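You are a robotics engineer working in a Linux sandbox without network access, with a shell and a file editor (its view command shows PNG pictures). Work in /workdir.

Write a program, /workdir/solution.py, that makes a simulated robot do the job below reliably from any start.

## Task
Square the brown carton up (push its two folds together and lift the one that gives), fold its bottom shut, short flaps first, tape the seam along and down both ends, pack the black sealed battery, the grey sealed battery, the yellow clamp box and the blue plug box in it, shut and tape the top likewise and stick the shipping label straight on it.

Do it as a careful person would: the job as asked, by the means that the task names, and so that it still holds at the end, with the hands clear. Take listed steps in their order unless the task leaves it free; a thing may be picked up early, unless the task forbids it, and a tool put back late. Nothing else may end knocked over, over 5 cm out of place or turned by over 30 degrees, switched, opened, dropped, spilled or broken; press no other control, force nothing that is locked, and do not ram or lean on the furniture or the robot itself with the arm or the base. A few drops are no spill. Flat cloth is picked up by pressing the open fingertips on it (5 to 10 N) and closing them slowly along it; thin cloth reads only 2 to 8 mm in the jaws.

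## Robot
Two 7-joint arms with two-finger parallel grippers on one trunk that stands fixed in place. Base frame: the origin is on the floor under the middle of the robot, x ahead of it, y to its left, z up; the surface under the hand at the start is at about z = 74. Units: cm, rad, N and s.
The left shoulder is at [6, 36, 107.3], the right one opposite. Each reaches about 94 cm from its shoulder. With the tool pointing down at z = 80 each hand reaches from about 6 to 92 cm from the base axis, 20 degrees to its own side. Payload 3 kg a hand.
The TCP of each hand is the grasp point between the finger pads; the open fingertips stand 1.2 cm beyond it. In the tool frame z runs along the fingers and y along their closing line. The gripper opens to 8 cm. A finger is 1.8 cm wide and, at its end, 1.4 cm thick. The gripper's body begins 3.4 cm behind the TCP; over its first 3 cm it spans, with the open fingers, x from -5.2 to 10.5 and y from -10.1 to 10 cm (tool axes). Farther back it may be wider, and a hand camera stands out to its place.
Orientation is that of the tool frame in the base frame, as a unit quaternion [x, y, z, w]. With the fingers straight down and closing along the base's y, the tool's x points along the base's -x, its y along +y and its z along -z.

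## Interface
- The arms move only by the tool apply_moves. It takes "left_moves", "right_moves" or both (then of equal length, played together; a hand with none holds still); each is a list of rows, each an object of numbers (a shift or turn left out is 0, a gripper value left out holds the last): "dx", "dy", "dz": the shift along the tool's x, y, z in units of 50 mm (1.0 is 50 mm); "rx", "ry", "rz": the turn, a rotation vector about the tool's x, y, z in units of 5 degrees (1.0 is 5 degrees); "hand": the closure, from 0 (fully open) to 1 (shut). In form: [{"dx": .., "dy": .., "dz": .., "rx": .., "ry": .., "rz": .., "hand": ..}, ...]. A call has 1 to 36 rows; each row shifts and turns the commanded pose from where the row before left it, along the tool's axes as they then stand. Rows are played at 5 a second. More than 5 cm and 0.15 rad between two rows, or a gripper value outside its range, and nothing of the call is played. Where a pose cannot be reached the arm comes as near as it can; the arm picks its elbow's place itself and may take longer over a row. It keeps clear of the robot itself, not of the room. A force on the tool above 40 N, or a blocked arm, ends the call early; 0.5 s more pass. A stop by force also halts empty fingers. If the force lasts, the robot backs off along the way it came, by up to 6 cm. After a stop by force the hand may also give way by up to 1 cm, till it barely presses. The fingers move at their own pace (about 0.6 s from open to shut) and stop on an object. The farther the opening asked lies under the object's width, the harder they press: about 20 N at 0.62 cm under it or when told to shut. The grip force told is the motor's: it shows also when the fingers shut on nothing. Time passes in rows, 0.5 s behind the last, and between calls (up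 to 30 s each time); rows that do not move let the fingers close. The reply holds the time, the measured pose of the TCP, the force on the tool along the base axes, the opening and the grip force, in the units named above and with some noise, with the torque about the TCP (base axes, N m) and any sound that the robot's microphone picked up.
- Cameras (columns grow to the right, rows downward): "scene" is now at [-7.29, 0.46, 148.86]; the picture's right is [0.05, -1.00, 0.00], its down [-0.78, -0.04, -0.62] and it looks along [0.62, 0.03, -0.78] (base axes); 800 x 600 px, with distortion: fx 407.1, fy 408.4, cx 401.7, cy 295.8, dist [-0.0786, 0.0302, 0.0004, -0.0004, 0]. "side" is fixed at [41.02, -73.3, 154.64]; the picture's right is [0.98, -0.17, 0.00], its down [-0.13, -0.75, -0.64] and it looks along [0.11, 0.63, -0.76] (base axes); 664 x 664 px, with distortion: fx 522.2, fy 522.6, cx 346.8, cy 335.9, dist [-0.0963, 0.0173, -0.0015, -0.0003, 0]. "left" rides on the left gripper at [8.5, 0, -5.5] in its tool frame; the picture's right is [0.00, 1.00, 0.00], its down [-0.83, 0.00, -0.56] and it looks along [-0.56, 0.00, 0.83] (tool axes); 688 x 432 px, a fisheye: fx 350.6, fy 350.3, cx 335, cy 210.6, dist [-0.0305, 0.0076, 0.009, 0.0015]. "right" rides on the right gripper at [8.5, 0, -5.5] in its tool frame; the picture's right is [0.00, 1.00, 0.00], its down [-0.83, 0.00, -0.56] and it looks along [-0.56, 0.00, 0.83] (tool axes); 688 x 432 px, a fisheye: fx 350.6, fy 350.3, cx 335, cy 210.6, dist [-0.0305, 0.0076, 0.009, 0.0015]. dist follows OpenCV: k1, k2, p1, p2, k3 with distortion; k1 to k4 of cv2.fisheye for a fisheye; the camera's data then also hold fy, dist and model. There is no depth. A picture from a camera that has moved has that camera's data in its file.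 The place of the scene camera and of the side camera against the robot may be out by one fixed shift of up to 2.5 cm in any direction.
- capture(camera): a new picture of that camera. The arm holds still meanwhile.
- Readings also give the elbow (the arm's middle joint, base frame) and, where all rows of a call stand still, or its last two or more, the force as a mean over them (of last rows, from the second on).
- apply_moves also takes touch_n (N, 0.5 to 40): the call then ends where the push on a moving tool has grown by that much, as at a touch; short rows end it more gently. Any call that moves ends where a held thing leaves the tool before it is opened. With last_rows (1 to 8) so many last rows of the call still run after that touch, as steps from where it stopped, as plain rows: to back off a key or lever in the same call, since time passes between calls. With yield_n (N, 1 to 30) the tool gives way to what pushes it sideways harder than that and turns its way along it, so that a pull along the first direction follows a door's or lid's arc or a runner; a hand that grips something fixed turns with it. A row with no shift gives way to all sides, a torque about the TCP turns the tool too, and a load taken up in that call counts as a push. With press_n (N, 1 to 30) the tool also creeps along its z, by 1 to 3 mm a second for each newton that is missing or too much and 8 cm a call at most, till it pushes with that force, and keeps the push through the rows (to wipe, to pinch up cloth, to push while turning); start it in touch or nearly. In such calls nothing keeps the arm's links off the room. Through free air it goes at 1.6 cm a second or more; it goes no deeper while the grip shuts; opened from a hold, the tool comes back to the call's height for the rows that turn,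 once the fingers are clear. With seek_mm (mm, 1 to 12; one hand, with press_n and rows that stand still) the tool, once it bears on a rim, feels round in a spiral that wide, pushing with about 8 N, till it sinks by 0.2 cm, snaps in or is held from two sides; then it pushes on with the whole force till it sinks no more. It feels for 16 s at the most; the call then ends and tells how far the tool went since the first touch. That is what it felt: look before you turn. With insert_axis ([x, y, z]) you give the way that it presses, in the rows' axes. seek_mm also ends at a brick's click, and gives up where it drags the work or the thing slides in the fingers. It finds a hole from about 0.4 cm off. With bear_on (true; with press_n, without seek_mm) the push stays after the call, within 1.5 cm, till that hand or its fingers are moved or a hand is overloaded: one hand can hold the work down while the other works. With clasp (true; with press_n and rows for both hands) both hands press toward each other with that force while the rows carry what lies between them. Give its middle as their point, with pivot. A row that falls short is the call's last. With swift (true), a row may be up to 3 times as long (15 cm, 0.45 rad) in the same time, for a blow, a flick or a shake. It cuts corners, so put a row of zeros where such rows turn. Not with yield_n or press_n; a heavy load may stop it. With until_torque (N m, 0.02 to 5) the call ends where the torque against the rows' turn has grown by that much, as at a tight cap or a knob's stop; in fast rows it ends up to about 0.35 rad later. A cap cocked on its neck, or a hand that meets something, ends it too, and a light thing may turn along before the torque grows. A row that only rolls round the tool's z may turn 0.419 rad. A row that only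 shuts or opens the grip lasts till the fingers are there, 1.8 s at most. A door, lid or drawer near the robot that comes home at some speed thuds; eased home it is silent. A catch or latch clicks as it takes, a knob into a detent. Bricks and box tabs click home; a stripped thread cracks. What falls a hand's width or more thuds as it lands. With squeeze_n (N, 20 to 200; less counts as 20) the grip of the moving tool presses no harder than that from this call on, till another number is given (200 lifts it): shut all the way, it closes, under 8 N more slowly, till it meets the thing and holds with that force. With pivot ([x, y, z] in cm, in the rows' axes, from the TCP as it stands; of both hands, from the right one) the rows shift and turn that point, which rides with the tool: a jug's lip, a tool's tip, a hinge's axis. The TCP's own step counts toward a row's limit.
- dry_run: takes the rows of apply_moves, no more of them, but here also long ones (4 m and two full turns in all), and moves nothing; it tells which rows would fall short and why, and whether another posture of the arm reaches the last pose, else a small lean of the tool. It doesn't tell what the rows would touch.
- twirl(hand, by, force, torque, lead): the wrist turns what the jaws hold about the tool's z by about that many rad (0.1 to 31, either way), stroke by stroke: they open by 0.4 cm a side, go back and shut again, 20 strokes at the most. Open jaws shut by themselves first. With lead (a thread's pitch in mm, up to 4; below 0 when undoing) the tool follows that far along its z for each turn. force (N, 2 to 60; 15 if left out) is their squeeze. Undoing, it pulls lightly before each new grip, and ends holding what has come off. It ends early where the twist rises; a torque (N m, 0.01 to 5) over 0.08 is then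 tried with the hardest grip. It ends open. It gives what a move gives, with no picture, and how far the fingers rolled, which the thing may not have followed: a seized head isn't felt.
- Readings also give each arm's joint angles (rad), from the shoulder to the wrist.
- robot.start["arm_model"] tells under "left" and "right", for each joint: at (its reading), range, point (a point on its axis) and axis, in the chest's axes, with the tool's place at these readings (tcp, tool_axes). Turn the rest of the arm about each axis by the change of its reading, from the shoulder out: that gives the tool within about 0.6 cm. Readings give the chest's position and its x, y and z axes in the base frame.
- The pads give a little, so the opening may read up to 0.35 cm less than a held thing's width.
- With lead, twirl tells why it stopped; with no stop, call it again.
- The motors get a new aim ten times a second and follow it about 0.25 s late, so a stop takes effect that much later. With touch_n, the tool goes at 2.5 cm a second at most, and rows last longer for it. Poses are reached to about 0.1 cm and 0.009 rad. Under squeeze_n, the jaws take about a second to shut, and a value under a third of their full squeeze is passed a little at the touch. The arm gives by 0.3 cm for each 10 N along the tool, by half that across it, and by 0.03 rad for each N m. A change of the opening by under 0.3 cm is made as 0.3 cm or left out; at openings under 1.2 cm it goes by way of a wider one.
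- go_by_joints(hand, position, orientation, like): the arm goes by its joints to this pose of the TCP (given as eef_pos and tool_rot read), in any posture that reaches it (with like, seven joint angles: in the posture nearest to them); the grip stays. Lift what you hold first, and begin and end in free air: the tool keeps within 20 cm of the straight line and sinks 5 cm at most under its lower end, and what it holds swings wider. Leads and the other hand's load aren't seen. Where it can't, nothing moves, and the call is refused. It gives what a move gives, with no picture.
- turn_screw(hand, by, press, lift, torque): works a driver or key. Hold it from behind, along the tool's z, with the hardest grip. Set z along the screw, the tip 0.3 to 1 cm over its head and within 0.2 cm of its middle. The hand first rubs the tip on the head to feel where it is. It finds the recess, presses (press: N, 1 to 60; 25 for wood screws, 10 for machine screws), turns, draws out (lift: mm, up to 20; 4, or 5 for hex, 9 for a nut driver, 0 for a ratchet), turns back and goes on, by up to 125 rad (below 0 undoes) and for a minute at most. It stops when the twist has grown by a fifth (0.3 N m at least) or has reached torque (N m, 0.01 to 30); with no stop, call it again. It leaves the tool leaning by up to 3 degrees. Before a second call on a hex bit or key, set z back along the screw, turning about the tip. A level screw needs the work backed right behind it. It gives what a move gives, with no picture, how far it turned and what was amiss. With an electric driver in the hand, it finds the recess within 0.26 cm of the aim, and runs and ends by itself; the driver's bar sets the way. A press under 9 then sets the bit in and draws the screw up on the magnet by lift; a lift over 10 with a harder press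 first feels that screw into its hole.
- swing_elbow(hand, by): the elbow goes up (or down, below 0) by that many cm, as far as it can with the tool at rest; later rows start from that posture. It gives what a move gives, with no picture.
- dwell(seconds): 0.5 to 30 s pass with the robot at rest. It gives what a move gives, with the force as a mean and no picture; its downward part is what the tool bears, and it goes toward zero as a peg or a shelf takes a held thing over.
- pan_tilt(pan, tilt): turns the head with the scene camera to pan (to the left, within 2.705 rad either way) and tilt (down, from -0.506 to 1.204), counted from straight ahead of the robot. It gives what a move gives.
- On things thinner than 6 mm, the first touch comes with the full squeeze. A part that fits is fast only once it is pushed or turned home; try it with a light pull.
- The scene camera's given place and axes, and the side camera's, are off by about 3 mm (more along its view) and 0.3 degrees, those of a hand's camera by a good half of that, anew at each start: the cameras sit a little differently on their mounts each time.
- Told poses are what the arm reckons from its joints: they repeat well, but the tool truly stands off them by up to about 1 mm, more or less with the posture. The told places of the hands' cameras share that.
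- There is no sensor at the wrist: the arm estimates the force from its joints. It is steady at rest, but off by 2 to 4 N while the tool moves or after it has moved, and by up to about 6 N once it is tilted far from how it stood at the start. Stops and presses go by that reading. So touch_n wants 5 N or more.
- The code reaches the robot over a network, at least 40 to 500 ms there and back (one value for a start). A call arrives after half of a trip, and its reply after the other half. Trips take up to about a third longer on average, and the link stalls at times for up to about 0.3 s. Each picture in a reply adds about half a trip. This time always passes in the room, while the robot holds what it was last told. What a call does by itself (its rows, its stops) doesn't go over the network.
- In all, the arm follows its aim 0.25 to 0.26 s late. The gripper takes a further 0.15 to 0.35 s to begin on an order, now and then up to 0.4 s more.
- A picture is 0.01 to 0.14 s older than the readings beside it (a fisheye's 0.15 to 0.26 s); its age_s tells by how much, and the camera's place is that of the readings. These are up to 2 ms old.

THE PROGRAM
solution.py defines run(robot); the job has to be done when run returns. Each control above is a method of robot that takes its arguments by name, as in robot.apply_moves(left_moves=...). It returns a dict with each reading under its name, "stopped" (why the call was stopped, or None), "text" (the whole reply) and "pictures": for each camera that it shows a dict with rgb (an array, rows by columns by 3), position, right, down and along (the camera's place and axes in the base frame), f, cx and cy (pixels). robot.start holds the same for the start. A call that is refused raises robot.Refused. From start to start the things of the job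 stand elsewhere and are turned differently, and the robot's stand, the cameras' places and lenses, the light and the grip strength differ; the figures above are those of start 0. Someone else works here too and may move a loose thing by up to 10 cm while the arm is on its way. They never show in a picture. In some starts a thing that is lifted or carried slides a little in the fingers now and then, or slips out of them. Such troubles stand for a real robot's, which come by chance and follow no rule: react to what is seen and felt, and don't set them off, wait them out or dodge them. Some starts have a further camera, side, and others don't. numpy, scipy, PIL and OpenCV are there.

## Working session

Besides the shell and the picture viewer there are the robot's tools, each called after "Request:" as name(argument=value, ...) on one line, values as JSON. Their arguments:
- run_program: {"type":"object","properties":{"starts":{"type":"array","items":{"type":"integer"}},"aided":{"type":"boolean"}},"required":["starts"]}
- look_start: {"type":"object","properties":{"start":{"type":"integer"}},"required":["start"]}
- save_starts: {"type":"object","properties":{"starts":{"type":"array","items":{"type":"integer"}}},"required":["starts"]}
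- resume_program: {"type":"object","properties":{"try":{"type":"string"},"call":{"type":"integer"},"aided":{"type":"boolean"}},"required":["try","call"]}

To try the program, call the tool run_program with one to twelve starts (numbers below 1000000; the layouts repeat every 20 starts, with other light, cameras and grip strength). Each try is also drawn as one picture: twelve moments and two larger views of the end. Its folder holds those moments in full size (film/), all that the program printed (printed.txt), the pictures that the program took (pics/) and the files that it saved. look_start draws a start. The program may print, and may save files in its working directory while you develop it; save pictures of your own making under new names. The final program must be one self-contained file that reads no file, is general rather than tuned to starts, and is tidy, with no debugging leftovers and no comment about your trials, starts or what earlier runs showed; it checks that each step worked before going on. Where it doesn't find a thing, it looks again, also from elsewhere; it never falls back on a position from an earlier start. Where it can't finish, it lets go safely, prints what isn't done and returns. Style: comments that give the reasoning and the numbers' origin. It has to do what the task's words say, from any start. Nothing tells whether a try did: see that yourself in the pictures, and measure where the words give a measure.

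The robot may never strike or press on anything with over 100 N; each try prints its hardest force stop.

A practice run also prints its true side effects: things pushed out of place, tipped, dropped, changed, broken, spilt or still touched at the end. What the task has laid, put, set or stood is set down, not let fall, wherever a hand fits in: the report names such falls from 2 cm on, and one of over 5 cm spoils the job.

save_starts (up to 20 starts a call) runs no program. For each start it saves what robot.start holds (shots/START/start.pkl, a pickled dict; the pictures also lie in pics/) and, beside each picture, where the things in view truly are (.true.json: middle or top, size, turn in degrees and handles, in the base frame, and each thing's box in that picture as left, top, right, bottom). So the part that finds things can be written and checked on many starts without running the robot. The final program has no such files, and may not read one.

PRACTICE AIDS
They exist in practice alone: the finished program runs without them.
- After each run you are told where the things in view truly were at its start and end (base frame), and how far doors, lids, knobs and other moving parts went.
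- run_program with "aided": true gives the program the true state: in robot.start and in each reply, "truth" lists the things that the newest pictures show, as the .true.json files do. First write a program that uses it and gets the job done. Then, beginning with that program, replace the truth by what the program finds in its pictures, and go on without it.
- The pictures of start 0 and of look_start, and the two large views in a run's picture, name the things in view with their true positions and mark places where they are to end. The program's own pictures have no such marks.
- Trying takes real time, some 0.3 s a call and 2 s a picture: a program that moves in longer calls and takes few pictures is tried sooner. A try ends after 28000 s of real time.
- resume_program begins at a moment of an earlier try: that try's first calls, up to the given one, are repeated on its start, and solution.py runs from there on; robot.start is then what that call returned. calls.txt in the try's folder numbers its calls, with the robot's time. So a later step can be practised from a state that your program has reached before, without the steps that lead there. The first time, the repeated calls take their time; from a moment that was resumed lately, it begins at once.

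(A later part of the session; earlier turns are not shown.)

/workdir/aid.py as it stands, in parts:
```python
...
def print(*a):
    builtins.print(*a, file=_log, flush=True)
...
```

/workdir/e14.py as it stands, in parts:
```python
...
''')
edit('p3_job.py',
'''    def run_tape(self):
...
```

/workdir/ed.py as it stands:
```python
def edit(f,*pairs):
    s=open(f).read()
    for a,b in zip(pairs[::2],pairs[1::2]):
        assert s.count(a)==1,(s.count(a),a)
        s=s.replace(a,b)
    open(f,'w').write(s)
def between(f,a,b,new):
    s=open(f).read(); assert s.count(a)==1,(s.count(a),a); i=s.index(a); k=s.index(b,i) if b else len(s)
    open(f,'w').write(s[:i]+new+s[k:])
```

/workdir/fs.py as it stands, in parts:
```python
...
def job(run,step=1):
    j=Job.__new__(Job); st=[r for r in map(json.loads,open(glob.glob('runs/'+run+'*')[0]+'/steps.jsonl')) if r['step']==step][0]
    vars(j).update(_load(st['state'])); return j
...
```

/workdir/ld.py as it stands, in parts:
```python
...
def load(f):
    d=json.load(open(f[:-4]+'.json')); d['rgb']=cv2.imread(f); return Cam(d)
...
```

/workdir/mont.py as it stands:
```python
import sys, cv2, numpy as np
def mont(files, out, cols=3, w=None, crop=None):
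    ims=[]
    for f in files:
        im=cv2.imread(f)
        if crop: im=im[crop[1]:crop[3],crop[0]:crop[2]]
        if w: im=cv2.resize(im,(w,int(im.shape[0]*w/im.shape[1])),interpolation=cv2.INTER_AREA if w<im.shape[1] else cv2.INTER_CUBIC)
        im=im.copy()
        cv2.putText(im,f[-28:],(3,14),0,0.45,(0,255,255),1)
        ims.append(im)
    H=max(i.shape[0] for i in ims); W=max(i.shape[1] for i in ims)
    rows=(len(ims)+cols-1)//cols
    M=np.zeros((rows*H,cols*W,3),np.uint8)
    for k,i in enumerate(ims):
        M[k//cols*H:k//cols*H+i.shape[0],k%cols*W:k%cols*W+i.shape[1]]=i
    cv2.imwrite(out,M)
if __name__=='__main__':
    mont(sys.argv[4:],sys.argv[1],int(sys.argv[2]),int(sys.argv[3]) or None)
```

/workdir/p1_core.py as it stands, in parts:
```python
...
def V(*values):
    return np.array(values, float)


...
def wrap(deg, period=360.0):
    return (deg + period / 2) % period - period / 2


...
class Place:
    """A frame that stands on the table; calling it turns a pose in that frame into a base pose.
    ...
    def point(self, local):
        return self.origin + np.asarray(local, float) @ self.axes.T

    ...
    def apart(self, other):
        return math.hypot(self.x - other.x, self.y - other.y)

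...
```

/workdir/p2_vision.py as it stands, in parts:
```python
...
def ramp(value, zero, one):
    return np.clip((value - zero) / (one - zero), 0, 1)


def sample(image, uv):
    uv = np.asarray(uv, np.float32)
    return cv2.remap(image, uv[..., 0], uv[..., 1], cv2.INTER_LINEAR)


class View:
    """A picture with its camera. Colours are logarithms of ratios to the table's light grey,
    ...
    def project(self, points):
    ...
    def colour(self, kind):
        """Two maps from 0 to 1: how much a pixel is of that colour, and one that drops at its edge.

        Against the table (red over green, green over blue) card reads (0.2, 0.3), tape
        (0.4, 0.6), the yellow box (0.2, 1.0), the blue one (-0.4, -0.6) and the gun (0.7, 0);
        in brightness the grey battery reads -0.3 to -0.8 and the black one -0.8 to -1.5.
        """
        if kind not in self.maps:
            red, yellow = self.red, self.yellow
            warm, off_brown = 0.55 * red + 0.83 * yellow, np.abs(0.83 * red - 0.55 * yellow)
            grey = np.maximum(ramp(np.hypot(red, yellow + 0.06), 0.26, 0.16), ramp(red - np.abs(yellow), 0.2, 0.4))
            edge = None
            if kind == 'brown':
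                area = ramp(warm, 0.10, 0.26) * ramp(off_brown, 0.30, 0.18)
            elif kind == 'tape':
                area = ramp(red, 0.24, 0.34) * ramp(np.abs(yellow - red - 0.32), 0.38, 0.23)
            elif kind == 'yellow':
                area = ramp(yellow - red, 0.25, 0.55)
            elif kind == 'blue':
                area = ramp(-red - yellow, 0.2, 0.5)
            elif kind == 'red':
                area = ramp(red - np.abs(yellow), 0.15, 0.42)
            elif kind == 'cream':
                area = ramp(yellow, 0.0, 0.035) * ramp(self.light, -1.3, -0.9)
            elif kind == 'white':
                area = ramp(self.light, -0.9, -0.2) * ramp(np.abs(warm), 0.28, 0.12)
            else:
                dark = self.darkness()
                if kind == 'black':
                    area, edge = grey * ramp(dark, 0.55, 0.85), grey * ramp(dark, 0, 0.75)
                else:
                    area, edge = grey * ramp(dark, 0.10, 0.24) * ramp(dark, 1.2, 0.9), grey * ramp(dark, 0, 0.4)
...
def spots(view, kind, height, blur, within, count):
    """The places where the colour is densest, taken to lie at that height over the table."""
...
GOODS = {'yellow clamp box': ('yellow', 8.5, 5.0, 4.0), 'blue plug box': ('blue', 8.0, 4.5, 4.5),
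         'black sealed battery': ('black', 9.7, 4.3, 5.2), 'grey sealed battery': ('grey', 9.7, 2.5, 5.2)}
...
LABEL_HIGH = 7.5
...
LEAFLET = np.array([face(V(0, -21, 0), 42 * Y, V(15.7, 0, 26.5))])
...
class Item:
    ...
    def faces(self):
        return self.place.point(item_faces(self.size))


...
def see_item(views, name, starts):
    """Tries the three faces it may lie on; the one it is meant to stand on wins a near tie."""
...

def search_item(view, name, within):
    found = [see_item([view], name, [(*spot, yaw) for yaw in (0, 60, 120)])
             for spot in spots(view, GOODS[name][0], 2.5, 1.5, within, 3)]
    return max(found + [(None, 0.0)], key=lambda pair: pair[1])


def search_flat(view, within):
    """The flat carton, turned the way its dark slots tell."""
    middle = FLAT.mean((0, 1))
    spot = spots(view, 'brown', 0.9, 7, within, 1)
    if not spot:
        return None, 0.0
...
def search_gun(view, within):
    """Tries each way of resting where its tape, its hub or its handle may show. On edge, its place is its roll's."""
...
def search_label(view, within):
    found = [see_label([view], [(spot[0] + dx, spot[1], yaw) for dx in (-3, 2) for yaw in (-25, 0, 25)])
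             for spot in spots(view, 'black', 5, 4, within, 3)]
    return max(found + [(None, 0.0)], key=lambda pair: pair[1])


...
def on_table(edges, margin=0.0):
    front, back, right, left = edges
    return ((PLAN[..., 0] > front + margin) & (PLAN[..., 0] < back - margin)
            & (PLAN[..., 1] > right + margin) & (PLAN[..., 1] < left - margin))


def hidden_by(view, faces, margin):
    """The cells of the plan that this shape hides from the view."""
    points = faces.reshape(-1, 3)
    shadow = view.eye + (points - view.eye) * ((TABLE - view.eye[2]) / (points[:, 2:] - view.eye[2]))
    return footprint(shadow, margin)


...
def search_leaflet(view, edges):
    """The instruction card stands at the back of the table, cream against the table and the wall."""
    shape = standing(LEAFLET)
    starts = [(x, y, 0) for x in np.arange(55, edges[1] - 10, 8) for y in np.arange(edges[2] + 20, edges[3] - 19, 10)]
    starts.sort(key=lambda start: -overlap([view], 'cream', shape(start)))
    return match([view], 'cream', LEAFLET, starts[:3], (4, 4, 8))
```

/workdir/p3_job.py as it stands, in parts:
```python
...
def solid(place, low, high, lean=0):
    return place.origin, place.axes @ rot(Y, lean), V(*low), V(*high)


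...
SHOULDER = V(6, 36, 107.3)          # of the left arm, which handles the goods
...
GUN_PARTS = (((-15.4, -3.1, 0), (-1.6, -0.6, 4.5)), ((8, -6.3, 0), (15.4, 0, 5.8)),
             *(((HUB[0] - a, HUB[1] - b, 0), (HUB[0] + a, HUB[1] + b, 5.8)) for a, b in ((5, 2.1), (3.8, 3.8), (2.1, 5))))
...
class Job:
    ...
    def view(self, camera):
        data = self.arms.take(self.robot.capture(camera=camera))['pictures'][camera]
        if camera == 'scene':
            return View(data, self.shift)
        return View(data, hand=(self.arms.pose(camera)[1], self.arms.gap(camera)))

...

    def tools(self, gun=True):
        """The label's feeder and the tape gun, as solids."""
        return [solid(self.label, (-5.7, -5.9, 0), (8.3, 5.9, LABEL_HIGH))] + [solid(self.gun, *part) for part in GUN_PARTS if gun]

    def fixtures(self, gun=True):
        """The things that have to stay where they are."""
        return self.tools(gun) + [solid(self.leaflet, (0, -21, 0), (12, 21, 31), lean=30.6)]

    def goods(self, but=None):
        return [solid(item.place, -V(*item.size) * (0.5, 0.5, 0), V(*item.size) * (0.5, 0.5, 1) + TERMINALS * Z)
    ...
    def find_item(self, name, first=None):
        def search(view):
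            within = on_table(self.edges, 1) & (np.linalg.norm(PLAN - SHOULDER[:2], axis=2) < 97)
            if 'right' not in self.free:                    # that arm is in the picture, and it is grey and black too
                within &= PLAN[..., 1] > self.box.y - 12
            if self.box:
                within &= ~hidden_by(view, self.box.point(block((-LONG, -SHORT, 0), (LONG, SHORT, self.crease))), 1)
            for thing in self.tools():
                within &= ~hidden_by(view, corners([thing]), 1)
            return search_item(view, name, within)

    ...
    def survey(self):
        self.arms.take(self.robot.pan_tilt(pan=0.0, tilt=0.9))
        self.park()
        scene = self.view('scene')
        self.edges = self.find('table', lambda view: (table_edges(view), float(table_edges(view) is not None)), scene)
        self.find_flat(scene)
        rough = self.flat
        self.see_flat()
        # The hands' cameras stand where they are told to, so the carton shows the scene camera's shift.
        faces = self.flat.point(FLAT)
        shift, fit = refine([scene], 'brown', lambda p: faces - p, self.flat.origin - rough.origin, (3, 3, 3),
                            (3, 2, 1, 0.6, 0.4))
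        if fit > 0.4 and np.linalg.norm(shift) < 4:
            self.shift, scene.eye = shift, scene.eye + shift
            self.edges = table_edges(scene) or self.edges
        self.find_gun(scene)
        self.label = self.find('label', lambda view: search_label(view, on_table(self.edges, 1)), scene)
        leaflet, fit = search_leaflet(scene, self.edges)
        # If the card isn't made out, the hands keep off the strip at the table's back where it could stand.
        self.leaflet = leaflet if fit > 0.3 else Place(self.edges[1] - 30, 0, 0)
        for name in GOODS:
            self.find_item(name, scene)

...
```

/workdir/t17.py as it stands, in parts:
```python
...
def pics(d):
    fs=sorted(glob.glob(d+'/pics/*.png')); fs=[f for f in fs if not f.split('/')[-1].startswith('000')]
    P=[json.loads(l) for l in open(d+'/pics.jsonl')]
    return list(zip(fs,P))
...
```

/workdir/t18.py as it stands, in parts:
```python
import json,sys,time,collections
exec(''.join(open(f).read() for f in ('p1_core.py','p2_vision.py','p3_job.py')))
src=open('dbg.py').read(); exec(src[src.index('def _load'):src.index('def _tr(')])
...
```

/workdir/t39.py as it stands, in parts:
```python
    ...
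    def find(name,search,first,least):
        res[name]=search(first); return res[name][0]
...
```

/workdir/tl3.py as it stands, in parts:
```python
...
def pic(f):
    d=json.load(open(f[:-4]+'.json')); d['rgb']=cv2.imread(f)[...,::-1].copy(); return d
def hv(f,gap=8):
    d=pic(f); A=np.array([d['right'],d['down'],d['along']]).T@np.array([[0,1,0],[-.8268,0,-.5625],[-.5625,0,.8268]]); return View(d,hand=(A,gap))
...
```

```bash
cd /workdir && cp p2_vision.py v/p2_133.py && cp p3_job.py v/p3_133.py && cat > e15.py <<'E'
from ed import *
edit('p2_vision.py', '''def search_item(view, name, within):
    found = [see_item([view], name, [(*spot, yaw) for yaw in (0, 60, 120)])
             for spot in spots(view, GOODS[name][0], 2.5, 1.5, within, 3)]
    return max(found + [(None, 0.0)], key=lambda pair: pair[1])
''', '''def search_item(view, name, within):
    """Seen from its end the grey battery is a thin strip, with less of its colour than many a shadow."""
    best, best_fit = None, 0.0
    for spot in spots(view, GOODS[name][0], 2.5, 1.5, within, 8):
        item, fit = see_item([view], name, [(*spot, yaw) for yaw in (0, 60, 120)])
        if fit > best_fit:
            best, best_fit = item, fit
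        if best_fit > 0.9:
            break
    return best, best_fit
''')
edit('p3_job.py', '''            for thing in self.tools():
                within &= ~hidden_by''', '''            for thing in self.fixtures():
                within &= ~hidden_by''')
E
PYTHONPATH=. python3 e15.py; grep -n "self.tools" p3_job.py; time OMP_NUM_THREADS=1 python3 t39.py; sed -n '/^def footprint/,/^def [a-z_]*(.*/p' p2_vision.py
```

```text
177:        return self.tools(gun) + [solid(self.leaflet, (0, -21, 0), (12, 21, 31), lean=30.6)]
56 pictures
129_start166 ['yello fit 0.92 err 0.5 (70.6, 16.9, -65.0 deg) (8.5, 4.0, 5.0)']
129_start172 ['grey  fit 0.74 err 0.8 (39.5, 28.1, 80.4 deg) (9.7, 5.2, 2.5)']
133_start206 ['yello fit 0.92 err 0.7 (70.3, 17.5, 113.7 deg) (8.5, 4.0, 5.0)']
def footprint(points, margin=0.0):
    """The cells of the plan within `margin` of the points' convex hull."""
    cells = (np.reshape(points, (-1, 3))[:, 1::-1] - (PLAN_Y[0], PLAN_X[0])) * 2
    mask = np.ones(PLAN.shape[:2], np.uint8)
    cv2.fillConvexPoly(mask, cv2.convexHull(np.round(cells).astype(np.int32)), 0)
    return cv2.distanceTransform(mask, cv2.DIST_L2, 5) <= 2 * margin


def search_leaflet(view, edges):
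real	0m17.345s
user	0m29.735s
sys	0m0.491s
```

```bash
cd /workdir && cat > e15.py <<'E'
from ed import *
edit('p2_vision.py', '''    points = faces.reshape(-1, 3)
    shadow = view.eye''', '''    points = np.minimum(faces.reshape(-1, 3), (math.inf, math.inf, view.eye[2] - 2))
    shadow = view.eye''')
edit('p3_job.py', '''    def tools(self, gun=True):
        """The label's feeder and the tape gun, as solids."""
        return [solid(self.label, (-5.7, -5.9, 0), (8.3, 5.9, LABEL_HIGH))] + [solid(self.gun, *part) for part in GUN_PARTS if gun]

    def fixtures(self, gun=True):
        """The things that have to stay where they are."""
        return self.tools(gun) + [solid(self.leaflet, (0, -21, 0), (12, 21, 31), lean=30.6)]
''', '''    def fixtures(self, gun=True):
        """The things that have to stay where they are: the label's feeder, the instruction card and the tape gun."""
        return [solid(self.label, (-5.7, -5.9, 0), (8.3, 5.9, LABEL_HIGH)), solid(self.leaflet, (0, -21, 0), (12, 21, 31), lean=30.6),
                *(solid(self.gun, *part) for part in GUN_PARTS if gun)]
''')
E
PYTHONPATH=. python3 e15.py; grep -n "fixtures(\|hidden_by(" p2_vision.py p3_job.py | cut -c1-160; cat > t40.py <<'E'
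exec(open('fs.py').read().split("if __name__")[0])
import os
seen={}
for d in sorted(glob.glob('runs/1[23][0-9]_*')):
    try: j=job(d[5:])
    except Exception: continue
    seen.setdefault(int(d.split('start')[1])%20,[]).append((j.leaflet,np.round(j.edges)))
for k in sorted(seen): print(k,[a for a,b in seen[k]],seen[k][0][1])
E
python3 t40.py
```

```text
p2_vision.py:536:def hidden_by(view, faces, margin):
p3_job.py:171:    def fixtures(self, gun=True):
p3_job.py:186:                within &= ~hidden_by(view, self.box.point(block((-LONG, -SHORT, 0), (LONG, SHORT, self.crease))), 1)
p3_job.py:187:            for thing in self.fixtures():
p3_job.py:188:                within &= ~hidden_by(view, corners([thing]), 1)
p3_job.py:275:        others = self.fixtures() + self.goods(but=name)
p3_job.py:373:        for thing in self.fixtures() + self.goods(but=name):
p3_job.py:392:        item, others = self.items[name], self.fixtures() + self.goods(but=name)
p3_job.py:412:        fixtures = self.fixtures()
p3_job.py:426:        fixtures, (front, back, _, _) = self.fixtures(), self.edges
p3_job.py:786:        others = self.fixtures(gun=False) + self.goods() + [solid(self.box, (-12.5, -9, 0), (12.5, 9, self.crease + 4))]
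p3_job.py:848:        others = self.fixtures(gun=False) + [solid(self.box, (-12.5, -9, 0), (12.5, 9, self.crease))]
0 [(84.0, -24.2, -0.5 deg), (84.1, -23.4, -0.9 deg), (84.0, -23.4, -1.2 deg)] [ 30. 108. -86.  55.]
1 [(73.5, 3.1, 6.9 deg), (74.1, 3.3, 6.2 deg), (73.3, 3.1, 6.1 deg)] [ 21.  98. -70.  69.]
2 [(78.0, 2.9, -0.7 deg), (77.7, 3.2, -0.6 deg), (78.3, 3.7, -0.1 deg)] [ 26. 104. -70.  70.]
3 [(76.5, -13.4, -3.7 deg), (76.9, -12.7, -2.5 deg), (76.9, -12.7, -3.1 deg)] [ 21.  98. -75.  65.]
4 [(78.2, -13.3, -6.3 deg), (78.5, -13.5, -5.8 deg), (74.5, 0.0, 0.0 deg)] [ 26. 104. -75.  64.]
5 [(83.3, 0.1, 0.4 deg), (83.0, 0.1, -0.4 deg), (83.8, 0.1, 0.0 deg)] [ 31. 109. -64.  76.]
6 [(83.5, -10.3, -0.8 deg), (83.3, -10.2, -0.3 deg), (83.5, -9.6, 0.4 deg)] [ 31. 108. -75.  65.]
7 [(72.2, 0.6, -7.1 deg), (72.4, 0.7, -7.4 deg), (72.1, 0.7, -6.9 deg)] [ 21.  99. -76.  65.]
8 [(92.2, -4.0, -2.6 deg), (91.2, -4.5, -2.8 deg), (91.6, -3.9, -2.6 deg)] [ 36. 114. -71.  70.]
9 [(75.8, -5.0, 6.0 deg), (75.3, -5.5, 4.9 deg), (68.5, 0.0, 0.0 deg), (75.4, -5.0, 5.4 deg)] [ 22.  98. -64.  74.]
10 [(88.5, -17.2, -0.9 deg), (88.8, -17.3, -0.9 deg), (88.5, -17.0, -0.4 deg)] [ 36. 114. -85.  55.]
11 [(76.5, -4.7, 0.7 deg), (77.1, -4.4, 0.8 deg), (76.8, -4.7, 0.9 deg), (76.0, -4.5, 0.9 deg)] [ 21.  99. -70.  70.]
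12 [(68.8, -5.7, 4.5 deg), (69.3, -5.4, 4.9 deg)] [ 21.  98. -80.  60.]
13 [(73.5, -9.7, 0.2 deg), (73.5, -9.5, 0.1 deg)] [ 21.  98. -75.  65.]
14 [(75.2, 2.7, -2.7 deg), (75.0, 2.8, -2.9 deg), (67.5, 0.0, 0.0 deg)] [ 22.  98. -70.  69.]
15 [(80.8, -9.8, -5.0 deg), (80.5, -9.6, -4.9 deg)] [ 26. 102. -79.  59.]
16 [(84.9, 7.5, -3.6 deg), (84.3, 7.7, -3.9 deg), (84.6, 8.0, -3.2 deg)] [ 31. 108. -70.  70.]
17 [(88.9, -4.9, 0.2 deg), (88.0, -4.8, 0.3 deg)] [ 36. 114. -70.  70.]
18 [(88.1, -15.3, -0.1 deg), (87.8, -15.1, -0.5 deg)] [ 36. 114. -80.  60.]
19 [(73.6, -0.7, 2.9 deg), (74.0, -0.9, 2.3 deg)] [ 26. 103. -70.  70.]
```

```bash
cd /workdir && sed -n '/^def search_leaflet/,$p' p2_vision.py; cat > t41.py <<'E'
exec(open('tl3.py').read().split("for pre in")[0])
ims=[];fits=[]
for d in sorted(glob.glob('runs/1[23][0-9]_*')):
    try: j=job(d[5:]); P=[json.loads(l) for l in open(d+'/pics.jsonl')]
    except Exception: continue
    if not P[0]['at'].startswith('survey'): continue
    F=sorted(glob.glob(d+'/pics/*.png'),key=lambda f:int(os.path.basename(f).split('_')[0]))[-len(P):]
    v=View(pic(F[0]),j.shift); pl,fit=search_leaflet(v,j.edges); fits.append(round(float(fit),2))
    if fit<0.45:
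        print(d,pl,fit)
        im=cv2.imread(F[0]); m=(np.dstack([v.colour('cream')[0]]*3)*255).astype(np.uint8)
        cv2.polylines(im,[v.project(pl.point(LEAFLET))[0].astype(np.int32)],True,(0,0,255),1)
        ims.append(np.vstack([im[100:280,260:540],m[100:280,260:540]]))
print(sorted(fits)); cv2.imwrite('v/a.png',np.hstack(ims[:5]))
E
python3 t41.py
```

```text
def search_leaflet(view, edges):
    """The instruction card stands at the back of the table, cream against the table and the wall."""
    shape = standing(LEAFLET)
    starts = [(x, y, 0) for x in np.arange(55, edges[1] - 10, 8) for y in np.arange(edges[2] + 20, edges[3] - 19, 10)]
    starts.sort(key=lambda start: -overlap([view], 'cream', shape(start)))
    return match([view], 'cream', LEAFLET, starts[:3], (4, 4, 8))
runs/120_start148 (92.2, -4.0, -2.8 deg) 0.4166666666666667
runs/130_start189 (74.7, -6.8, 14.8 deg) 0.24597347261052266
runs/130_start194 (67.2, -5.4, 42.0 deg) 0.0782608695652174
runs/133_start204 (80.2, -17.6, 17.5 deg) 0.12701911018008277
[0.08, 0.13, 0.25, 0.42, 0.48, 0.51, 0.58, 0.58, 0.63, 0.63, 0.63, 0.64, 0.65, 0.66, 0.69, 0.69, 0.69, 0.7, 0.72, 0.72, 0.73, 0.74, 0.74, 0.77, 0.77, 0.77, 0.78, 0.78, 0.79, 0.79, 0.79, 0.79, 0.79, 0.79, 0.79, 0.81, 0.82, 0.84, 0.84, 0.86, 0.86, 0.86, 0.88, 0.88, 0.89, 0.9, 0.9, 0.91, 0.92, 0.93, 0.94, 0.94, 0.94, 0.95, 0.95, 0.96]
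```

View /workdir/v/a.png

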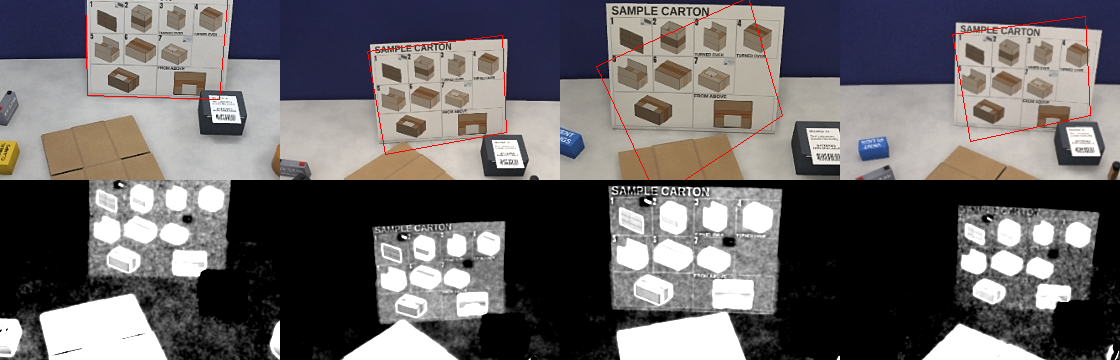

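```bash
cd /workdir && sed -n '/^def overlap/,/^def match/p' p2_vision.py; cat > t42.py <<'E'
exec(open('tl3.py').read().split("for pre in")[0])
rows=[];D={}
for d in sorted(glob.glob('runs/1[23][0-9]_*')):
    try: j=job(d[5:]); P=[json.loads(l) for l in open(d+'/pics.jsonl')]
    except Exception: continue
    if not P[0]['at'].startswith('survey'): continue
    F=sorted(glob.glob(d+'/pics/*.png'),key=lambda f:int(os.path.basename(f).split('_')[0]))[-len(P):]
    D.setdefault(int(d.split('start')[1])%20,[]).append((d,j,View(pic(F[0]),j.shift)))
for k,L in D.items():
    m=np.median([(j.leaflet.x,j.leaflet.y,j.leaflet.yaw) for d,j,v in L if j.leaflet.yaw],0); pl=Place(*m)
    for d,j,v in L:
        card=[V(15.7*t,y,26.5*t) for t in (0.05,.15,.25,.45,.55) for y in (-19.5,19.5,3)]
        tab=[V(x,y,0) for x in (-3,3,10,16) for y in (-30,-27,27,30)]
        a,b=[sample(v.yellow,v.project(pl.point(p))) for p in (card,tab)]
        r,s=[sample(v.red,v.project(pl.point(p))) for p in (card,tab)]
        rows.append((np.median(a),np.median(b),np.median(r),np.median(s),np.median(sample(v.light,v.project(pl.point(card)))),np.median(sample(v.light,v.project(pl.point(tab))))))
rows=np.array(sorted(rows)); np.set_printoptions(precision=3,suppress=True); print(rows[:8]); print(rows[-4:]); print(rows.min(0),rows.max(0),(rows[:,0]-rows[:,1]).min())
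import pickle; pickle.dump({k:[(d,(j.leaflet.x,j.leaflet.y,j.leaflet.yaw)) for d,j,v in L] for k,L in D.items()},open('v/leaf.pkl','wb'))
E
python3 t42.py
```

```text
def overlap(views, kind, faces, covers=()):
    """The area (cm2) that the shape covers in the right colour, less that in a wrong one.

    What lies behind the faces in `covers` is left out.
    """
    shown, faces, t = len(faces), np.concatenate([faces, *covers]), np.arange(3)[:, None] / 3
    rims = (faces[:, :, None] * (1 - t) + np.roll(faces, -1, 1)[:, :, None] * t).reshape(len(faces), -1, 3)
    total = 0.0
    for view in views:
        uv = view.project(rims)
        low = np.clip(uv.min((0, 1)), 0, view.size).astype(int)
        high = np.clip(uv.max((0, 1)) + 2, 0, view.size).astype(int)
        if (high - low).min() < 2:
            continue
        mask = np.zeros((high - low)[::-1], np.uint8)
        for k, rim in enumerate(np.round((uv - low) * 8).astype(np.int32)):
            cv2.fillPoly(mask, [rim], int(k < shown), shift=3)
        if ('vote', kind) not in view.maps:
            view.maps['vote', kind] = (2 * view.colour(kind)[0] - 1) * view.seen
        votes = view.maps['vote', kind][low[1]:high[1], low[0]:high[0]]
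        pixel = np.linalg.norm(faces.mean((0, 1)) - view.eye) / view.focal[0]
        total += cv2.mean(votes, mask)[0] * cv2.countNonZero(mask) * pixel**2
    return total


def climb(worth, start, steps, halvings=3):
    """Pattern search for the greatest worth."""
    best, steps = V(*start), V(*steps)
    most = worth(best)
    for _ in range(halvings + 1):
        for _ in range(12):
            before = most
            for change in np.diag(steps)[steps > 0]:
                for trial in (best + change, best - change):
                    value = worth(trial)
                    if value > most:
                        best, most = trial, value
                        break
            if most == before:
                break
        steps = steps / 2
    return best, most


def outline(view, faces, spacing=5.0):
    """Points on the shape's silhouette: face, corner, part of the edge, and outward normal in the picture."""
    ends = np.roll(faces, -1, 1)
    counts = np.clip(np.linalg.norm(view.project(ends) - view.project(faces), axis=2) / spacing, 1, 40).astype(int)
    which, corner = np.divmod(np.repeat(np.arange(counts.size), counts.ravel()), 4)
    part = np.concatenate([(np.arange(n) + 0.5) / n for n in counts.ravel()])[:, None]
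    along = ends[which, corner] - faces[which, corner]
    points = faces[which, corner] + part * along
    sight = points - view.eye
    across = np.cross(along, sight)
    across *= (np.linalg.norm(sight, axis=1) / view.focal[0] / (np.linalg.norm(across, axis=1) + 1e-9))[:, None]
    fences = np.cross(faces - view.eye, ends - view.eye).reshape(-1, 3)

    def covered(rays):
        side = (rays @ fences.T).reshape(len(rays), -1, 4)
        return ((side > 0).all(2) | (side < 0).all(2)).any(1)

    ahead, behind = covered(sight + 0.7 * across), covered(sight - 0.7 * across)
    uv = view.project(points)
    tangent = view.project(points + 0.01 * along) - uv
    normal = tangent[:, ::-1] * (1, -1) / (np.linalg.norm(tangent, axis=1, keepdims=True) + 1e-9)
    outward = view.project(points + across * np.where(behind, 1, -1)[:, None]) - uv
    normal *= np.sign((normal * outward).sum(1))[:, None]
    keep = (ahead != behind) & (sample(view.seen, uv[None])[0] > 0.99)
    return which[keep], corner[keep], part[keep], normal[keep]


def on_edges(faces, which, corner, part):
    return faces[which, corner] * (1 - part) + faces[which, (corner + 1) % 4] * part


def find_edges(view, kind, uv, normal, reach):
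    """How far along each normal (px) the colour ends at a sharp edge; nan where it doesn't."""
    offsets = np.arange(-reach - 3, reach + 3.1, 0.5)
    line = uv[:, None] + normal[:, None] * offsets[:, None]
    rgb, inside = sample(view.rgb, line), sample(view.colour(kind)[1], line)
    sharp = np.linalg.norm(rgb[:, 7:-3] - rgb[:, 3:-7], axis=2) / (np.linalg.norm(rgb[:, 5:-5], axis=2) + 0.5)
    drop = inside[:, :-10] - inside[:, 10:]
    offsets = offsets[5:-5]
    good = (drop > (0.15 if kind in ('grey', 'black') else 0.35)) & (sample(view.seen, line)[:, 5:-5] > 0.99)
    rows = np.arange(len(uv))
    best = (sharp * drop * good * np.exp(-(offsets / (1.5 * reach))**2))[:, 1:-1].argmax(1) + 1
    before, peak, after = (np.linalg.norm(rgb[rows, best + k + 7] - rgb[rows, best + k + 3], axis=1) for k in (-1, 0, 1))
    fine = np.clip((after - before) / np.maximum(4 * peak - 2 * before - 2 * after, 1e-6), -1.5, 1.5)
    return np.where(good[rows, best] & (sharp[rows, best] > 0.035), offsets[best] + 0.5 * fine, np.nan)


def refine(views, kind, shape, start, spread, reaches=(1.2, 0.8, 0.5, 0.35)):
    """Least squares on the outline. `spread` tells how far each number may be off its start.

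    Returns the numbers, and the part of the outline that lies on an edge within 0.3 cm.
    """
    start, spread = V(*start), V(*spread)
    best, support = start.copy(), 0.0
    for reach in reaches:
        faces, marks = shape(best), []
        for view in views:
            *where, normal = outline(view, faces)
            if len(normal):
                pixel = np.linalg.norm(faces.mean((0, 1)) - view.eye) / view.focal[0]
                uv = view.project(on_edges(faces, *where))
                found = find_edges(view, kind, uv, normal, int(np.clip(reach / pixel, 3, 30)))
                marks.append((view, where, normal, (uv * normal).sum(1) + found, pixel))
        if not marks:
            return start, 0.0

        def misses(numbers):
            moved = shape(numbers)
            return np.concatenate([((view.project(on_edges(moved, *where)) * normal).sum(1) - edge) * pixel
                                   for view, where, normal, edge, pixel in marks])

        miss = misses(best)
        hit = ~np.isnan(miss)
        slope = np.column_stack([(misses(best + 0.01 * change) - miss)[hit] * 100 for change in np.diag(spread)])
        step = np.zeros(len(best))
        for scale in (reach, reach / 2, reach / 3):
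            # Neighbouring points share their errors, so each counts as if it were 0.4 cm off.
            weight = 1 / (1 + ((miss[hit] + slope @ step) / scale)**2)**2 / 0.4**2
            step = np.linalg.solve(slope.T @ (slope * weight[:, None]) + np.eye(len(best)),
                                   -slope.T @ (weight * miss[hit]) - (best - start) / spread)
        best = best + step * spread
        support = float((np.abs(miss[hit] + slope @ step) < 0.3).sum() / max(len(miss), 12))
    return best, support


def standing(faces):
    """A rigid shape as a function of x, y and yaw."""
    return lambda numbers: Place(*numbers[:3]).point(faces)


def match(views, kind, faces, starts, steps=(1.6, 1.6, 16)):
[[ 0.009 -0.005  0.006 -0.004 -0.009 -0.028]
 [ 0.014 -0.011  0.008 -0.005 -0.029 -0.091]
 [ 0.019 -0.009  0.008 -0.004 -0.053 -0.136]
 [ 0.02  -0.006  0.008 -0.002 -0.06  -0.097]
 [ 0.02  -0.003  0.009 -0.003 -0.132 -0.122]
 [ 0.022 -0.018  0.008 -0.007 -0.005 -0.093]
 [ 0.023 -0.002  0.011 -0.002 -0.015 -0.027]
 [ 0.023 -0.004  0.012 -0.005 -0.022 -0.031]]
[[ 0.045 -0.013  0.027 -0.014  0.    -0.063]
 [ 0.045 -0.007  0.02  -0.007 -0.038 -0.089]
 [ 0.045 -0.002  0.026 -0.006 -0.044 -0.022]
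 [ 0.046 -0.001  0.025 -0.    -0.111 -0.098]]
[ 0.009 -0.022  0.006 -0.016 -0.132 -0.15 ] [ 0.046 -0.001  0.029 -0.     0.01  -0.02 ] 0.013694592
```

```bash
cd /workdir && cat > t43.py <<'E'
exec(open('tl3.py').read().split("for pre in")[0])
import pickle
K=pickle.load(open('v/leaf.pkl','rb')); S=[]
for k,L in K.items():
    m=np.median([p for d,p in L if p[2]],0)
    for d,_ in L:
        j=job(d[5:]); P=[json.loads(l) for l in open(d+'/pics.jsonl')]
        F=sorted(glob.glob(d+'/pics/*.png'),key=lambda f:int(os.path.basename(f).split('_')[0]))[-len(P):]
        S.append((d,j,View(pic(F[0]),j.shift),m))
for lo,hi in ((0,.035),(-.005,.015),(-.005,.025),(-.01,.02),(0,.015),(-.01,.01)):
    R=[]
    for d,j,v,m in S:
        a=(ramp(v.yellow,lo,hi)*ramp(v.light,-1.3,-.9)).astype(np.float32); v.maps={'cream':(a,a)}
        pl,fit=search_leaflet(v,j.edges); R.append((round(float(fit),2),round(math.hypot(pl.x-m[0],pl.y-m[1]),1),round(abs(pl.yaw-m[2]),1)))
    print(lo,hi,sorted(R)[:5],'worst',sorted(R,key=lambda r:-r[1])[:2],np.median([r[0] for r in R]))
E
python3 t43.py | sed 's/np.float64//g'
```

```text
0 0.035 [(0.08, 11.4, (44.7)), (0.13, 4.6, (23.6)), (0.25, 1.9, (9.5)), (0.42, 0.6, (0.1)), (0.48, 1.0, (0.3))] worst [(0.08, 11.4, (44.7)), (0.13, 4.6, (23.6))] 0.785
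-0.005 0.015 [(0.53, 0.6, (0.5)), (0.53, 0.8, (0.5)), (0.59, 0.3, (0.3)), (0.6, 0.2, (0.4)), (0.62, 0.1, (0.4))] worst [(0.69, 0.8, (0.5)), (0.53, 0.8, (0.5))] 0.74
-0.005 0.025 [(0.23, 3.9, (15.1)), (0.52, 0.6, (0.5)), (0.57, 0.2, (0.4)), (0.6, 0.1, (0.2)), (0.65, 0.4, (0.1))] worst [(0.23, 3.9, (15.1)), (0.66, 0.8, (0.5))] 0.78
-0.01 0.02 [(0.51, 0.8, (0.4)), (0.53, 0.6, (0.5)), (0.58, 0.2, (0.2)), (0.6, 0.1, (0.2)), (0.62, 0.1, (0.6))] worst [(0.51, 0.8, (0.4)), (0.69, 0.7, (0.1))] 0.755
0 0.015 [(0.19, 4.1, (15.6)), (0.49, 0.2, (1.0)), (0.6, 0.1, (0.2)), (0.61, 0.1, (0.6)), (0.61, 0.2, (0.3))] worst [(0.19, 4.1, (15.6)), (0.69, 0.8, (0.5))] 0.75
-0.01 0.01 [(0.43, 0.4, (0.2)), (0.49, 1.2, (0.7)), (0.51, 0.8, (0.5)), (0.51, 1.2, (0.7)), (0.52, 0.1, (0.3))] worst [(0.51, 1.2, (0.7)), (0.49, 1.2, (0.7))] 0.65
```

```bash
cd /workdir && cat > e15.py <<'E'
from ed import *
edit('p2_vision.py', "ramp(yellow, 0.0, 0.035) * ramp(self.light, -1.3, -0.9)", "ramp(yellow, -0.01, 0.02) * ramp(self.light, -1.3, -0.9)")
edit('p2_vision.py', '''(0.4, 0.6), the yellow box (0.2, 1.0), the blue one (-0.4, -0.6) and the gun (0.7, 0);
        in brightness''', '''(0.4, 0.6), the yellow box (0.2, 1.0), the blue one (-0.4, -0.6), the gun (0.7, 0) and cream
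        paper (0, 0.01 to 0.05); in brightness''')
edit('p2_vision.py', '''in brightness the grey battery reads -0.3 to -0.8 and the black one -0.8 to -1.5.''', '''in brightness the grey battery reads -0.3 to -0.8, the black one -0.8 to -1.5.''')
edit('p3_job.py', '''        leaflet, fit = search_leaflet(scene, self.edges)
        # If the card isn't made out, the hands keep off the strip at the table's back where it could stand.
        self.leaflet = leaflet if fit > 0.3 else Place(self.edges[1] - 30, 0, 0)
''', '''        try:
            self.leaflet = self.find('instruction card', lambda view: search_leaflet(view, self.edges), scene, 0.4)
        except Trouble:                                     # the hands then keep off the whole strip where it could stand
            self.leaflet = Place(self.edges[1] - 30, 0, 0)
''')
E
PYTHONPATH=. python3 e15.py; cat > t44.py <<'E'
exec(open('tl3.py').read().split("for pre in")[0])
for d in sorted(glob.glob('runs/1[123][0-9]_*')):
    try: j=job(d[5:]); P=[json.loads(l) for l in open(d+'/pics.jsonl')]
    except Exception: continue
    F=sorted(glob.glob(d+'/pics/*.png'),key=lambda f:int(os.path.basename(f).split('_')[0]))[-len(P):]
    for f,p in zip(F,P):
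        if p['at'].startswith('look_aroun') and p['cam'][0]!='scene' and p['t']<100:
            pl,fit=search_leaflet(hv(f),j.edges); print(f[5:],j.leaflet,pl,'%.2f'%fit)
E
python3 t44.py | head -20; OMP_NUM_THREADS=1 python3 t39.py
```

```text
56 pictures
129_start166 ['yello fit 0.92 err 0.5 (70.6, 16.9, -65.0 deg) (8.5, 4.0, 5.0)']
129_start172 ['grey  fit 0.74 err 0.8 (39.5, 28.1, 80.4 deg) (9.7, 5.2, 2.5)']
133_start206 ['yello fit 0.92 err 0.7 (70.3, 17.5, 113.7 deg) (8.5, 4.0, 5.0)']Traceback (most recent call last):
  File "/workdir/t44.py", line 7, in <module>
    if p['at'].startswith('look_aroun') and p['cam'][0]!='scene' and p['t']<100:
                                                                     ^^^^^^^^^^
TypeError: '<' not supported between instances of 'NoneType' and 'int'
```

```bash
cd /workdir && sed -i "s/ and p\['t'\]<100:/ and p['state']['box'] is None:/" t44.py && python3 t44.py | head -20; python3 t41.py | tail -1 | cut -c1-120
```

```text
123_start149/pics/012_left.png (75.8, -5.0, 6.0 deg) (43.2, 7.6, 28.7 deg) 0.24
130_start191/pics/014_left.png (76.8, -4.7, 0.9 deg) (32.1, 4.2, -11.5 deg) 0.13
130_start191/pics/080_left.png (76.8, -4.7, 0.9 deg) (32.1, 3.2, -11.3 deg) 0.14
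[0.51, 0.53, 0.58, 0.6, 0.62, 0.63, 0.65, 0.65, 0.65, 0.66, 0.67, 0.67, 0.69, 0.69, 0.69, 0.69, 0.7, 0.7, 0.71, 0.71, 0.Traceback (most recent call last):
  File "/workdir/t41.py", line 14, in <module>
    print(sorted(fits)); cv2.imwrite('v/a.png',np.hstack(ims[:5]))
                                               ~~~~~~~~~^^^^^^^^^
    return _nx.concatenate(arrs, 1, dtype=dtype, casting=casting)
           ~~~~~~~~~~~~~~~^^^^^^^^^^^^^^^^^^^^^^^^^^^^^^^^^^^^^^^
ValueError: need at least one array to concatenate
```

```bash
cd /workdir && cat > e15.py <<'E'
from ed import *
edit('p2_vision.py', """            elif kind == 'cream':
                area = ramp(yellow, -0.01, 0.02) * ramp(self.light, -1.3, -0.9)""", """            elif kind == 'cream':                       # brown tells nothing: it may be the carton or a drawing of it
                area = (ramp(yellow, -0.01, 0.02) - ramp(yellow, 0.08, 0.16) / 2) * ramp(self.light, -1.3, -0.9)""")
E
PYTHONPATH=. python3 e15.py; python3 t44.py | head; sed -i 's/^for lo,hi in .*/for lo,hi in ((0,0),):/; s/^        a=(ramp.*//' t43.py; python3 t43.py | sed 's/np.float64//g'; python3 mont.py v/a.png 2 600 runs/123_start149/pics/012_left.png runs/130_start191/pics/014_left.png
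```

```text
123_start149/pics/012_left.png (75.8, -5.0, 6.0 deg) (85.0, 0.2, 42.3 deg) 0.00
130_start191/pics/014_left.png (76.8, -4.7, 0.9 deg) (62.6, -1.5, 21.3 deg) 0.00
130_start191/pics/080_left.png (76.8, -4.7, 0.9 deg) (75.6, -4.8, -2.2 deg) 0.00
0 0 [(0.49, 0.8, (0.4)), (0.54, 0.7, (0.4)), (0.62, 0.2, (1.4)), (0.63, 0.2, (0.1)), (0.63, 0.4, (0.5))] worst [(0.49, 0.8, (0.4)), (0.54, 0.7, (0.4))] 0.755
```

View /workdir/v/a.png

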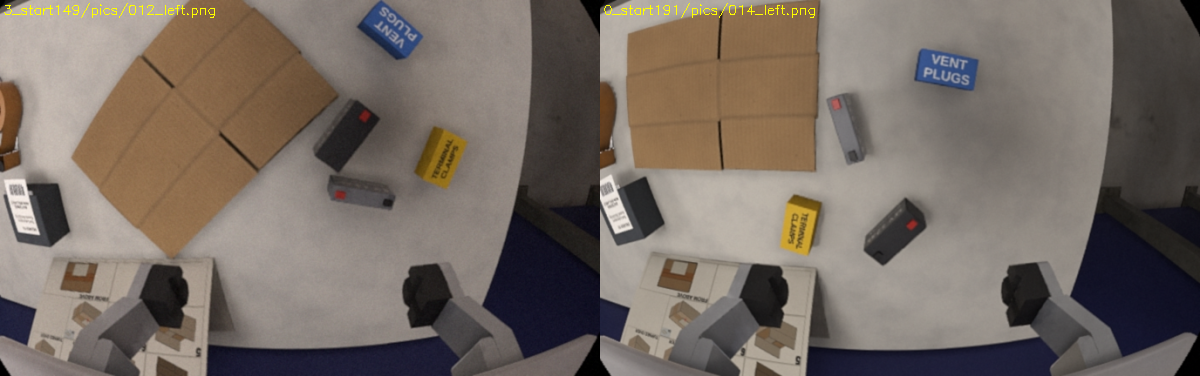

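```bash
cd /workdir && cat > t45.py <<'E'
exec(open('tl3.py').read().split("for pre in")[0])
from multiprocessing import Pool
cv2.setNumThreads(1)
for r,f in (('123_start149','012_left'),('130_start191','014_left')):
    j=job(r); j.find=lambda name,search,first,least: print(name,(lambda a:(a[0].place,round(a[1],2)))(search(first)))
    for n in GOODS: j.find_item(n,hv('runs/%s/pics/%s.png'%(r,f)))
def one(d):
    try: j=job(d[5:]); P=[json.loads(l) for l in open(d+'/pics.jsonl')]
    except Exception: return
    if not P[0]['at'].startswith('survey'): return
    F=sorted(glob.glob(d+'/pics/*.png'),key=lambda f:int(os.path.basename(f).split('_')[0]))[-len(P):]
    v=View(pic(F[0]),j.shift); v0=View(pic(F[0]))
    o=[]
    for (p,f),t in ((search_gun(v,on_table(j.edges)),j.gun),(search_label(v,on_table(j.edges,1)),j.label),(search_flat(v0,on_table(j.edges,-8)),j.flat)):
        o.append((round(float(f),2),d[5:],round(p.apart(t),1),round(float(wrap(p.yaw-t.yaw)))))
    return o
with Pool(2) as p: R=[r for r in p.map(one,sorted(glob.glob('runs/1[23][0-9]_*'))) if r]
for k,n in enumerate(('gun','label','flat')): print(n,sorted(r[k] for r in R)[:5], max(abs(r[k][3]) for r in R))
E
OMP_NUM_THREADS=1 python3 t45.py
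```

```text
yellow clamp box ((55.0, 53.9, -20.1 deg), 1.0)
blue plug box ((35.9, 44.2, 53.4 deg), 0.98)
black sealed battery ((51.7, 37.6, -35.9 deg), 1.0)
grey sealed battery ((60.6, 40.5, 79.6 deg), 0.97)
yellow clamp box ((66.8, 14.7, -16.9 deg), 1.0)
blue plug box ((42.4, 37.4, 81.4 deg), 0.98)
black sealed battery ((67.4, 30.2, -42.9 deg), 1.0)
grey sealed battery ((50.4, 24.8, 14.4 deg), 0.62)
gun [(0.81, '129_start163', 0.0, 0), (0.82, '120_start143', 0.0, 0), (0.82, '130_start191', 0.0, 0), (0.83, '123_start151', 0.0, 0), (0.83, '133_start207', 0.1, 0)] 0
label [(0.74, '123_start157', 0.0, 0), (0.74, '133_start203', 0.0, 0), (0.75, '133_start204', 0.0, 0), (0.75, '133_start205', 0.0, 0), (0.76, '120_start158', 0.0, 0)] 0
flat [(0.6, '130_start180', 1.3, 0), (0.6, '133_start200', 2.6, -1), (0.62, '133_start204', 1.2, 0), (0.65, '123_start160', 1.0, 0), (0.65, '129_start179', 3.2, 1)] 2
```

```bash
cd /workdir && cat > t46.py <<'E'
exec(open('fs.py').read().split("if __name__")[0])
L={}
for d in sorted(glob.glob('runs/1[23][0-9]_*')):
    try: j=job(d[5:])
    except Exception: continue
    if j.items and d[5:]!='130_start191' and j.leaflet.yaw: L[int(d.split('start')[1])%20]=j
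rel=[];tab=[]
for k in sorted(L):
    j=L[k]; o=V(j.edges[0],(j.edges[2]+j.edges[3])/2); tab.append(o)
    r=[V(i.place.x,i.place.y)-o for i in j.items.values()]; rel.append(r)
    print(k,np.round(o),'far %.0f'%max(np.linalg.norm((i.place.origin-SHOULDER)[:2]) for i in j.items.values()),np.round(r).astype(int).tolist(),'flat',np.round(V(j.flat.x,j.flat.y)-o),round(j.flat.yaw),'gun',np.round(V(j.gun.x,j.gun.y)-o),round(j.gun.yaw),'lab',np.round(V(j.label.x,j.label.y)-o))
far=np.array([[max(np.linalg.norm(p+o-SHOULDER[:2]) for p in r) for r in rel] for o in tab])
print([(t,float((far>t).mean())) for t in (78,80,82,84,86,88,90)])
E
python3 t46.py; sed -n 1,25p kin.py
```

```text
0 [ 30. -15.] far 68 [[18, 48], [36, 19], [10, 30], [28, 38]] flat [13.  9.] -81 gun [ 19. -35.] 31 lab [ 42. -24.]
1 [21.  0.] far 62 [[43, 15], [44, 40], [24, 27], [17, 40]] flat [22.  8.] -83 gun [ 18. -35.] 34 lab [ 42. -34.]
2 [26.  0.] far 54 [[19, 41], [35, 32], [23, 29], [9, 42]] flat [19.  8.] -74 gun [ 19. -33.] 34 lab [ 42. -28.]
3 [21. -5.] far 65 [[22, 39], [35, 31], [48, 25], [12, 33]] flat [18. 11.] -95 gun [ 19. -36.] 36 lab [ 40. -32.]
4 [26. -5.] far 63 [[15, 44], [42, 36], [9, 29], [30, 33]] flat [28.  8.] -123 gun [ 18. -37.] 34 lab [ 40. -25.]
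5 [31.  5.] far 68 [[16, 47], [40, 12], [23, 29], [43, 28]] flat [18.  9.] -86 gun [ 19. -36.] 35 lab [ 40. -30.]
6 [31. -5.] far 67 [[39, 23], [34, 47], [11, 30], [18, 42]] flat [32.  2.] -169 gun [ 18. -36.] 36 lab [ 40. -30.]
7 [21. -5.] far 71 [[40, -4], [28, 47], [16, 34], [42, 29]] flat [16. 16.] -91 gun [ 19. -41.] 33 lab [ 41. -33.]
8 [36.  0.] far 78 [[28, 37], [10, 45], [12, 28], [48, 40]] flat [31. 13.] -162 gun [ 23. -41.] 12 lab [ 41. -22.]
9 [21.  6.] far 55 [[34, 48], [15, 39], [31, 32], [39, 35]] flat [23. 14.] -46 gun [ 19. -39.] 33 lab [ 41. -29.]
10 [ 36. -15.] far 83 [[10, 46], [23, 51], [45, 14], [17, 30]] flat [19.  6.] -101 gun [ 19. -38.] 32 lab [ 42. -30.]
11 [20. -0.] far 64 [[46, 15], [21, 38], [46, 31], [30, 24]] flat [23.  7.] -92 gun [ 19. -35.] 35 lab [ 42. -25.]
12 [ 21. -10.] far 52 [[32, 34], [37, 46], [19, 27], [18, 38]] flat [15.  7.] -73 gun [ 19. -34.] 36 lab [ 42. -28.]
13 [21. -4.] far 63 [[17, 44], [43, 17], [29, 47], [40, 40]] flat [16. 11.] -91 gun [ 18. -36.] 36 lab [ 40. -30.]
14 [21. -0.] far 64 [[27, 43], [49, 35], [13, 21], [26, 31]] flat [21.  2.] 13 gun [ 21. -37.] 44 lab [ 42. -27.]
15 [ 26. -10.] far 69 [[45, 22], [26, 46], [17, 34], [36, 35]] flat [21. 12.] -61 gun [ 19. -36.] 33 lab [ 42. -29.]
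16 [31.  0.] far 75 [[44, 6], [38, 36], [14, 43], [42, 21]] flat [20.  9.] -57 gun [ 19. -36.] 36 lab [ 40. -22.]
17 [36.  0.] far 74 [[42, 19], [40, 40], [27, 36], [22, 47]] flat [22.  9.] -90 gun [ 18. -36.] 36 lab [ 40. -30.]
18 [ 36. -10.] far 76 [[32, 47], [10, 29], [41, 17], [19, 25]] flat [22.  8.] -90 gun [ 18. -36.] 35 lab [ 39. -30.]
19 [26.  0.] far 67 [[42, 11], [41, 30], [26, 34], [9, 32]] flat [12. 12.] -77 gun [ 19. -34.] 31 lab [ 41. -31.]
[(78, 0.105), (80, 0.045), (82, 0.02), (84, 0.01), (86, 0.005), (88, 0.0025), (90, 0.0)]
import pickle, numpy as np, math
from base import *
from scipy.optimize import least_squares
S0=pickle.load(open('/workdir/shots/0/start.pkl','rb'))
CH=np.array(S0['chest position'])
def rod(a,t):
    K=np.array([[0,-a[2],a[1]],[a[2],0,-a[0]],[-a[1],a[0],0]]); return np.eye(3)+math.sin(t)*K+(1-math.cos(t))*K@K
class Arm:
    def __init__(s,h):
        m=S0['arm_model'][h]; s.at=np.array(m['at']); s.rng=np.array(m['range']); s.pt=np.array(m['point'])+CH
        s.ax=np.array([unit(a) for a in m['axis']]); s.tcp=np.array(m['tcp'])+CH; s.T=Rot.from_matrix(np.array(m['tool_axes']).T).as_matrix()
    def fk(s,q):
        R=np.eye(3); t=np.zeros(3); P=[]; A=[]
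        for i in range(7):
            P.append(R@s.pt[i]+t); A.append(R@s.ax[i])
            Q=rod(s.ax[i],q[i]-s.at[i]); t=t+R@(s.pt[i]-Q@s.pt[i]); R=R@Q
        return R@s.tcp+t, R@s.T, np.array(P), np.array(A)
    def margin(s,q): return np.minimum(q-s.rng[:,0], s.rng[:,1]-q)
    def step(s,q,p,R,n=8):
        for _ in range(n):
            a,B,P,A=s.fk(q); e=np.r_[(p-a)/30, Rot.from_matrix(R@B.T).as_rotvec()]
            J=np.vstack([np.cross(A,a-P).T/30, A.T]); Ji=J.T@np.linalg.inv(J@J.T+1e-4*np.eye(6))
            lo=np.maximum(0,0.6-(q-s.rng[:,0])); hi=np.maximum(0,0.6-(s.rng[:,1]-q))
            g=(lo-hi)*0.3+0.004*(s.at-q)
            dq=Ji@e+(np.eye(7)-Ji@J)@g; dq*=min(1,0.3/np.abs(dq).max())
```

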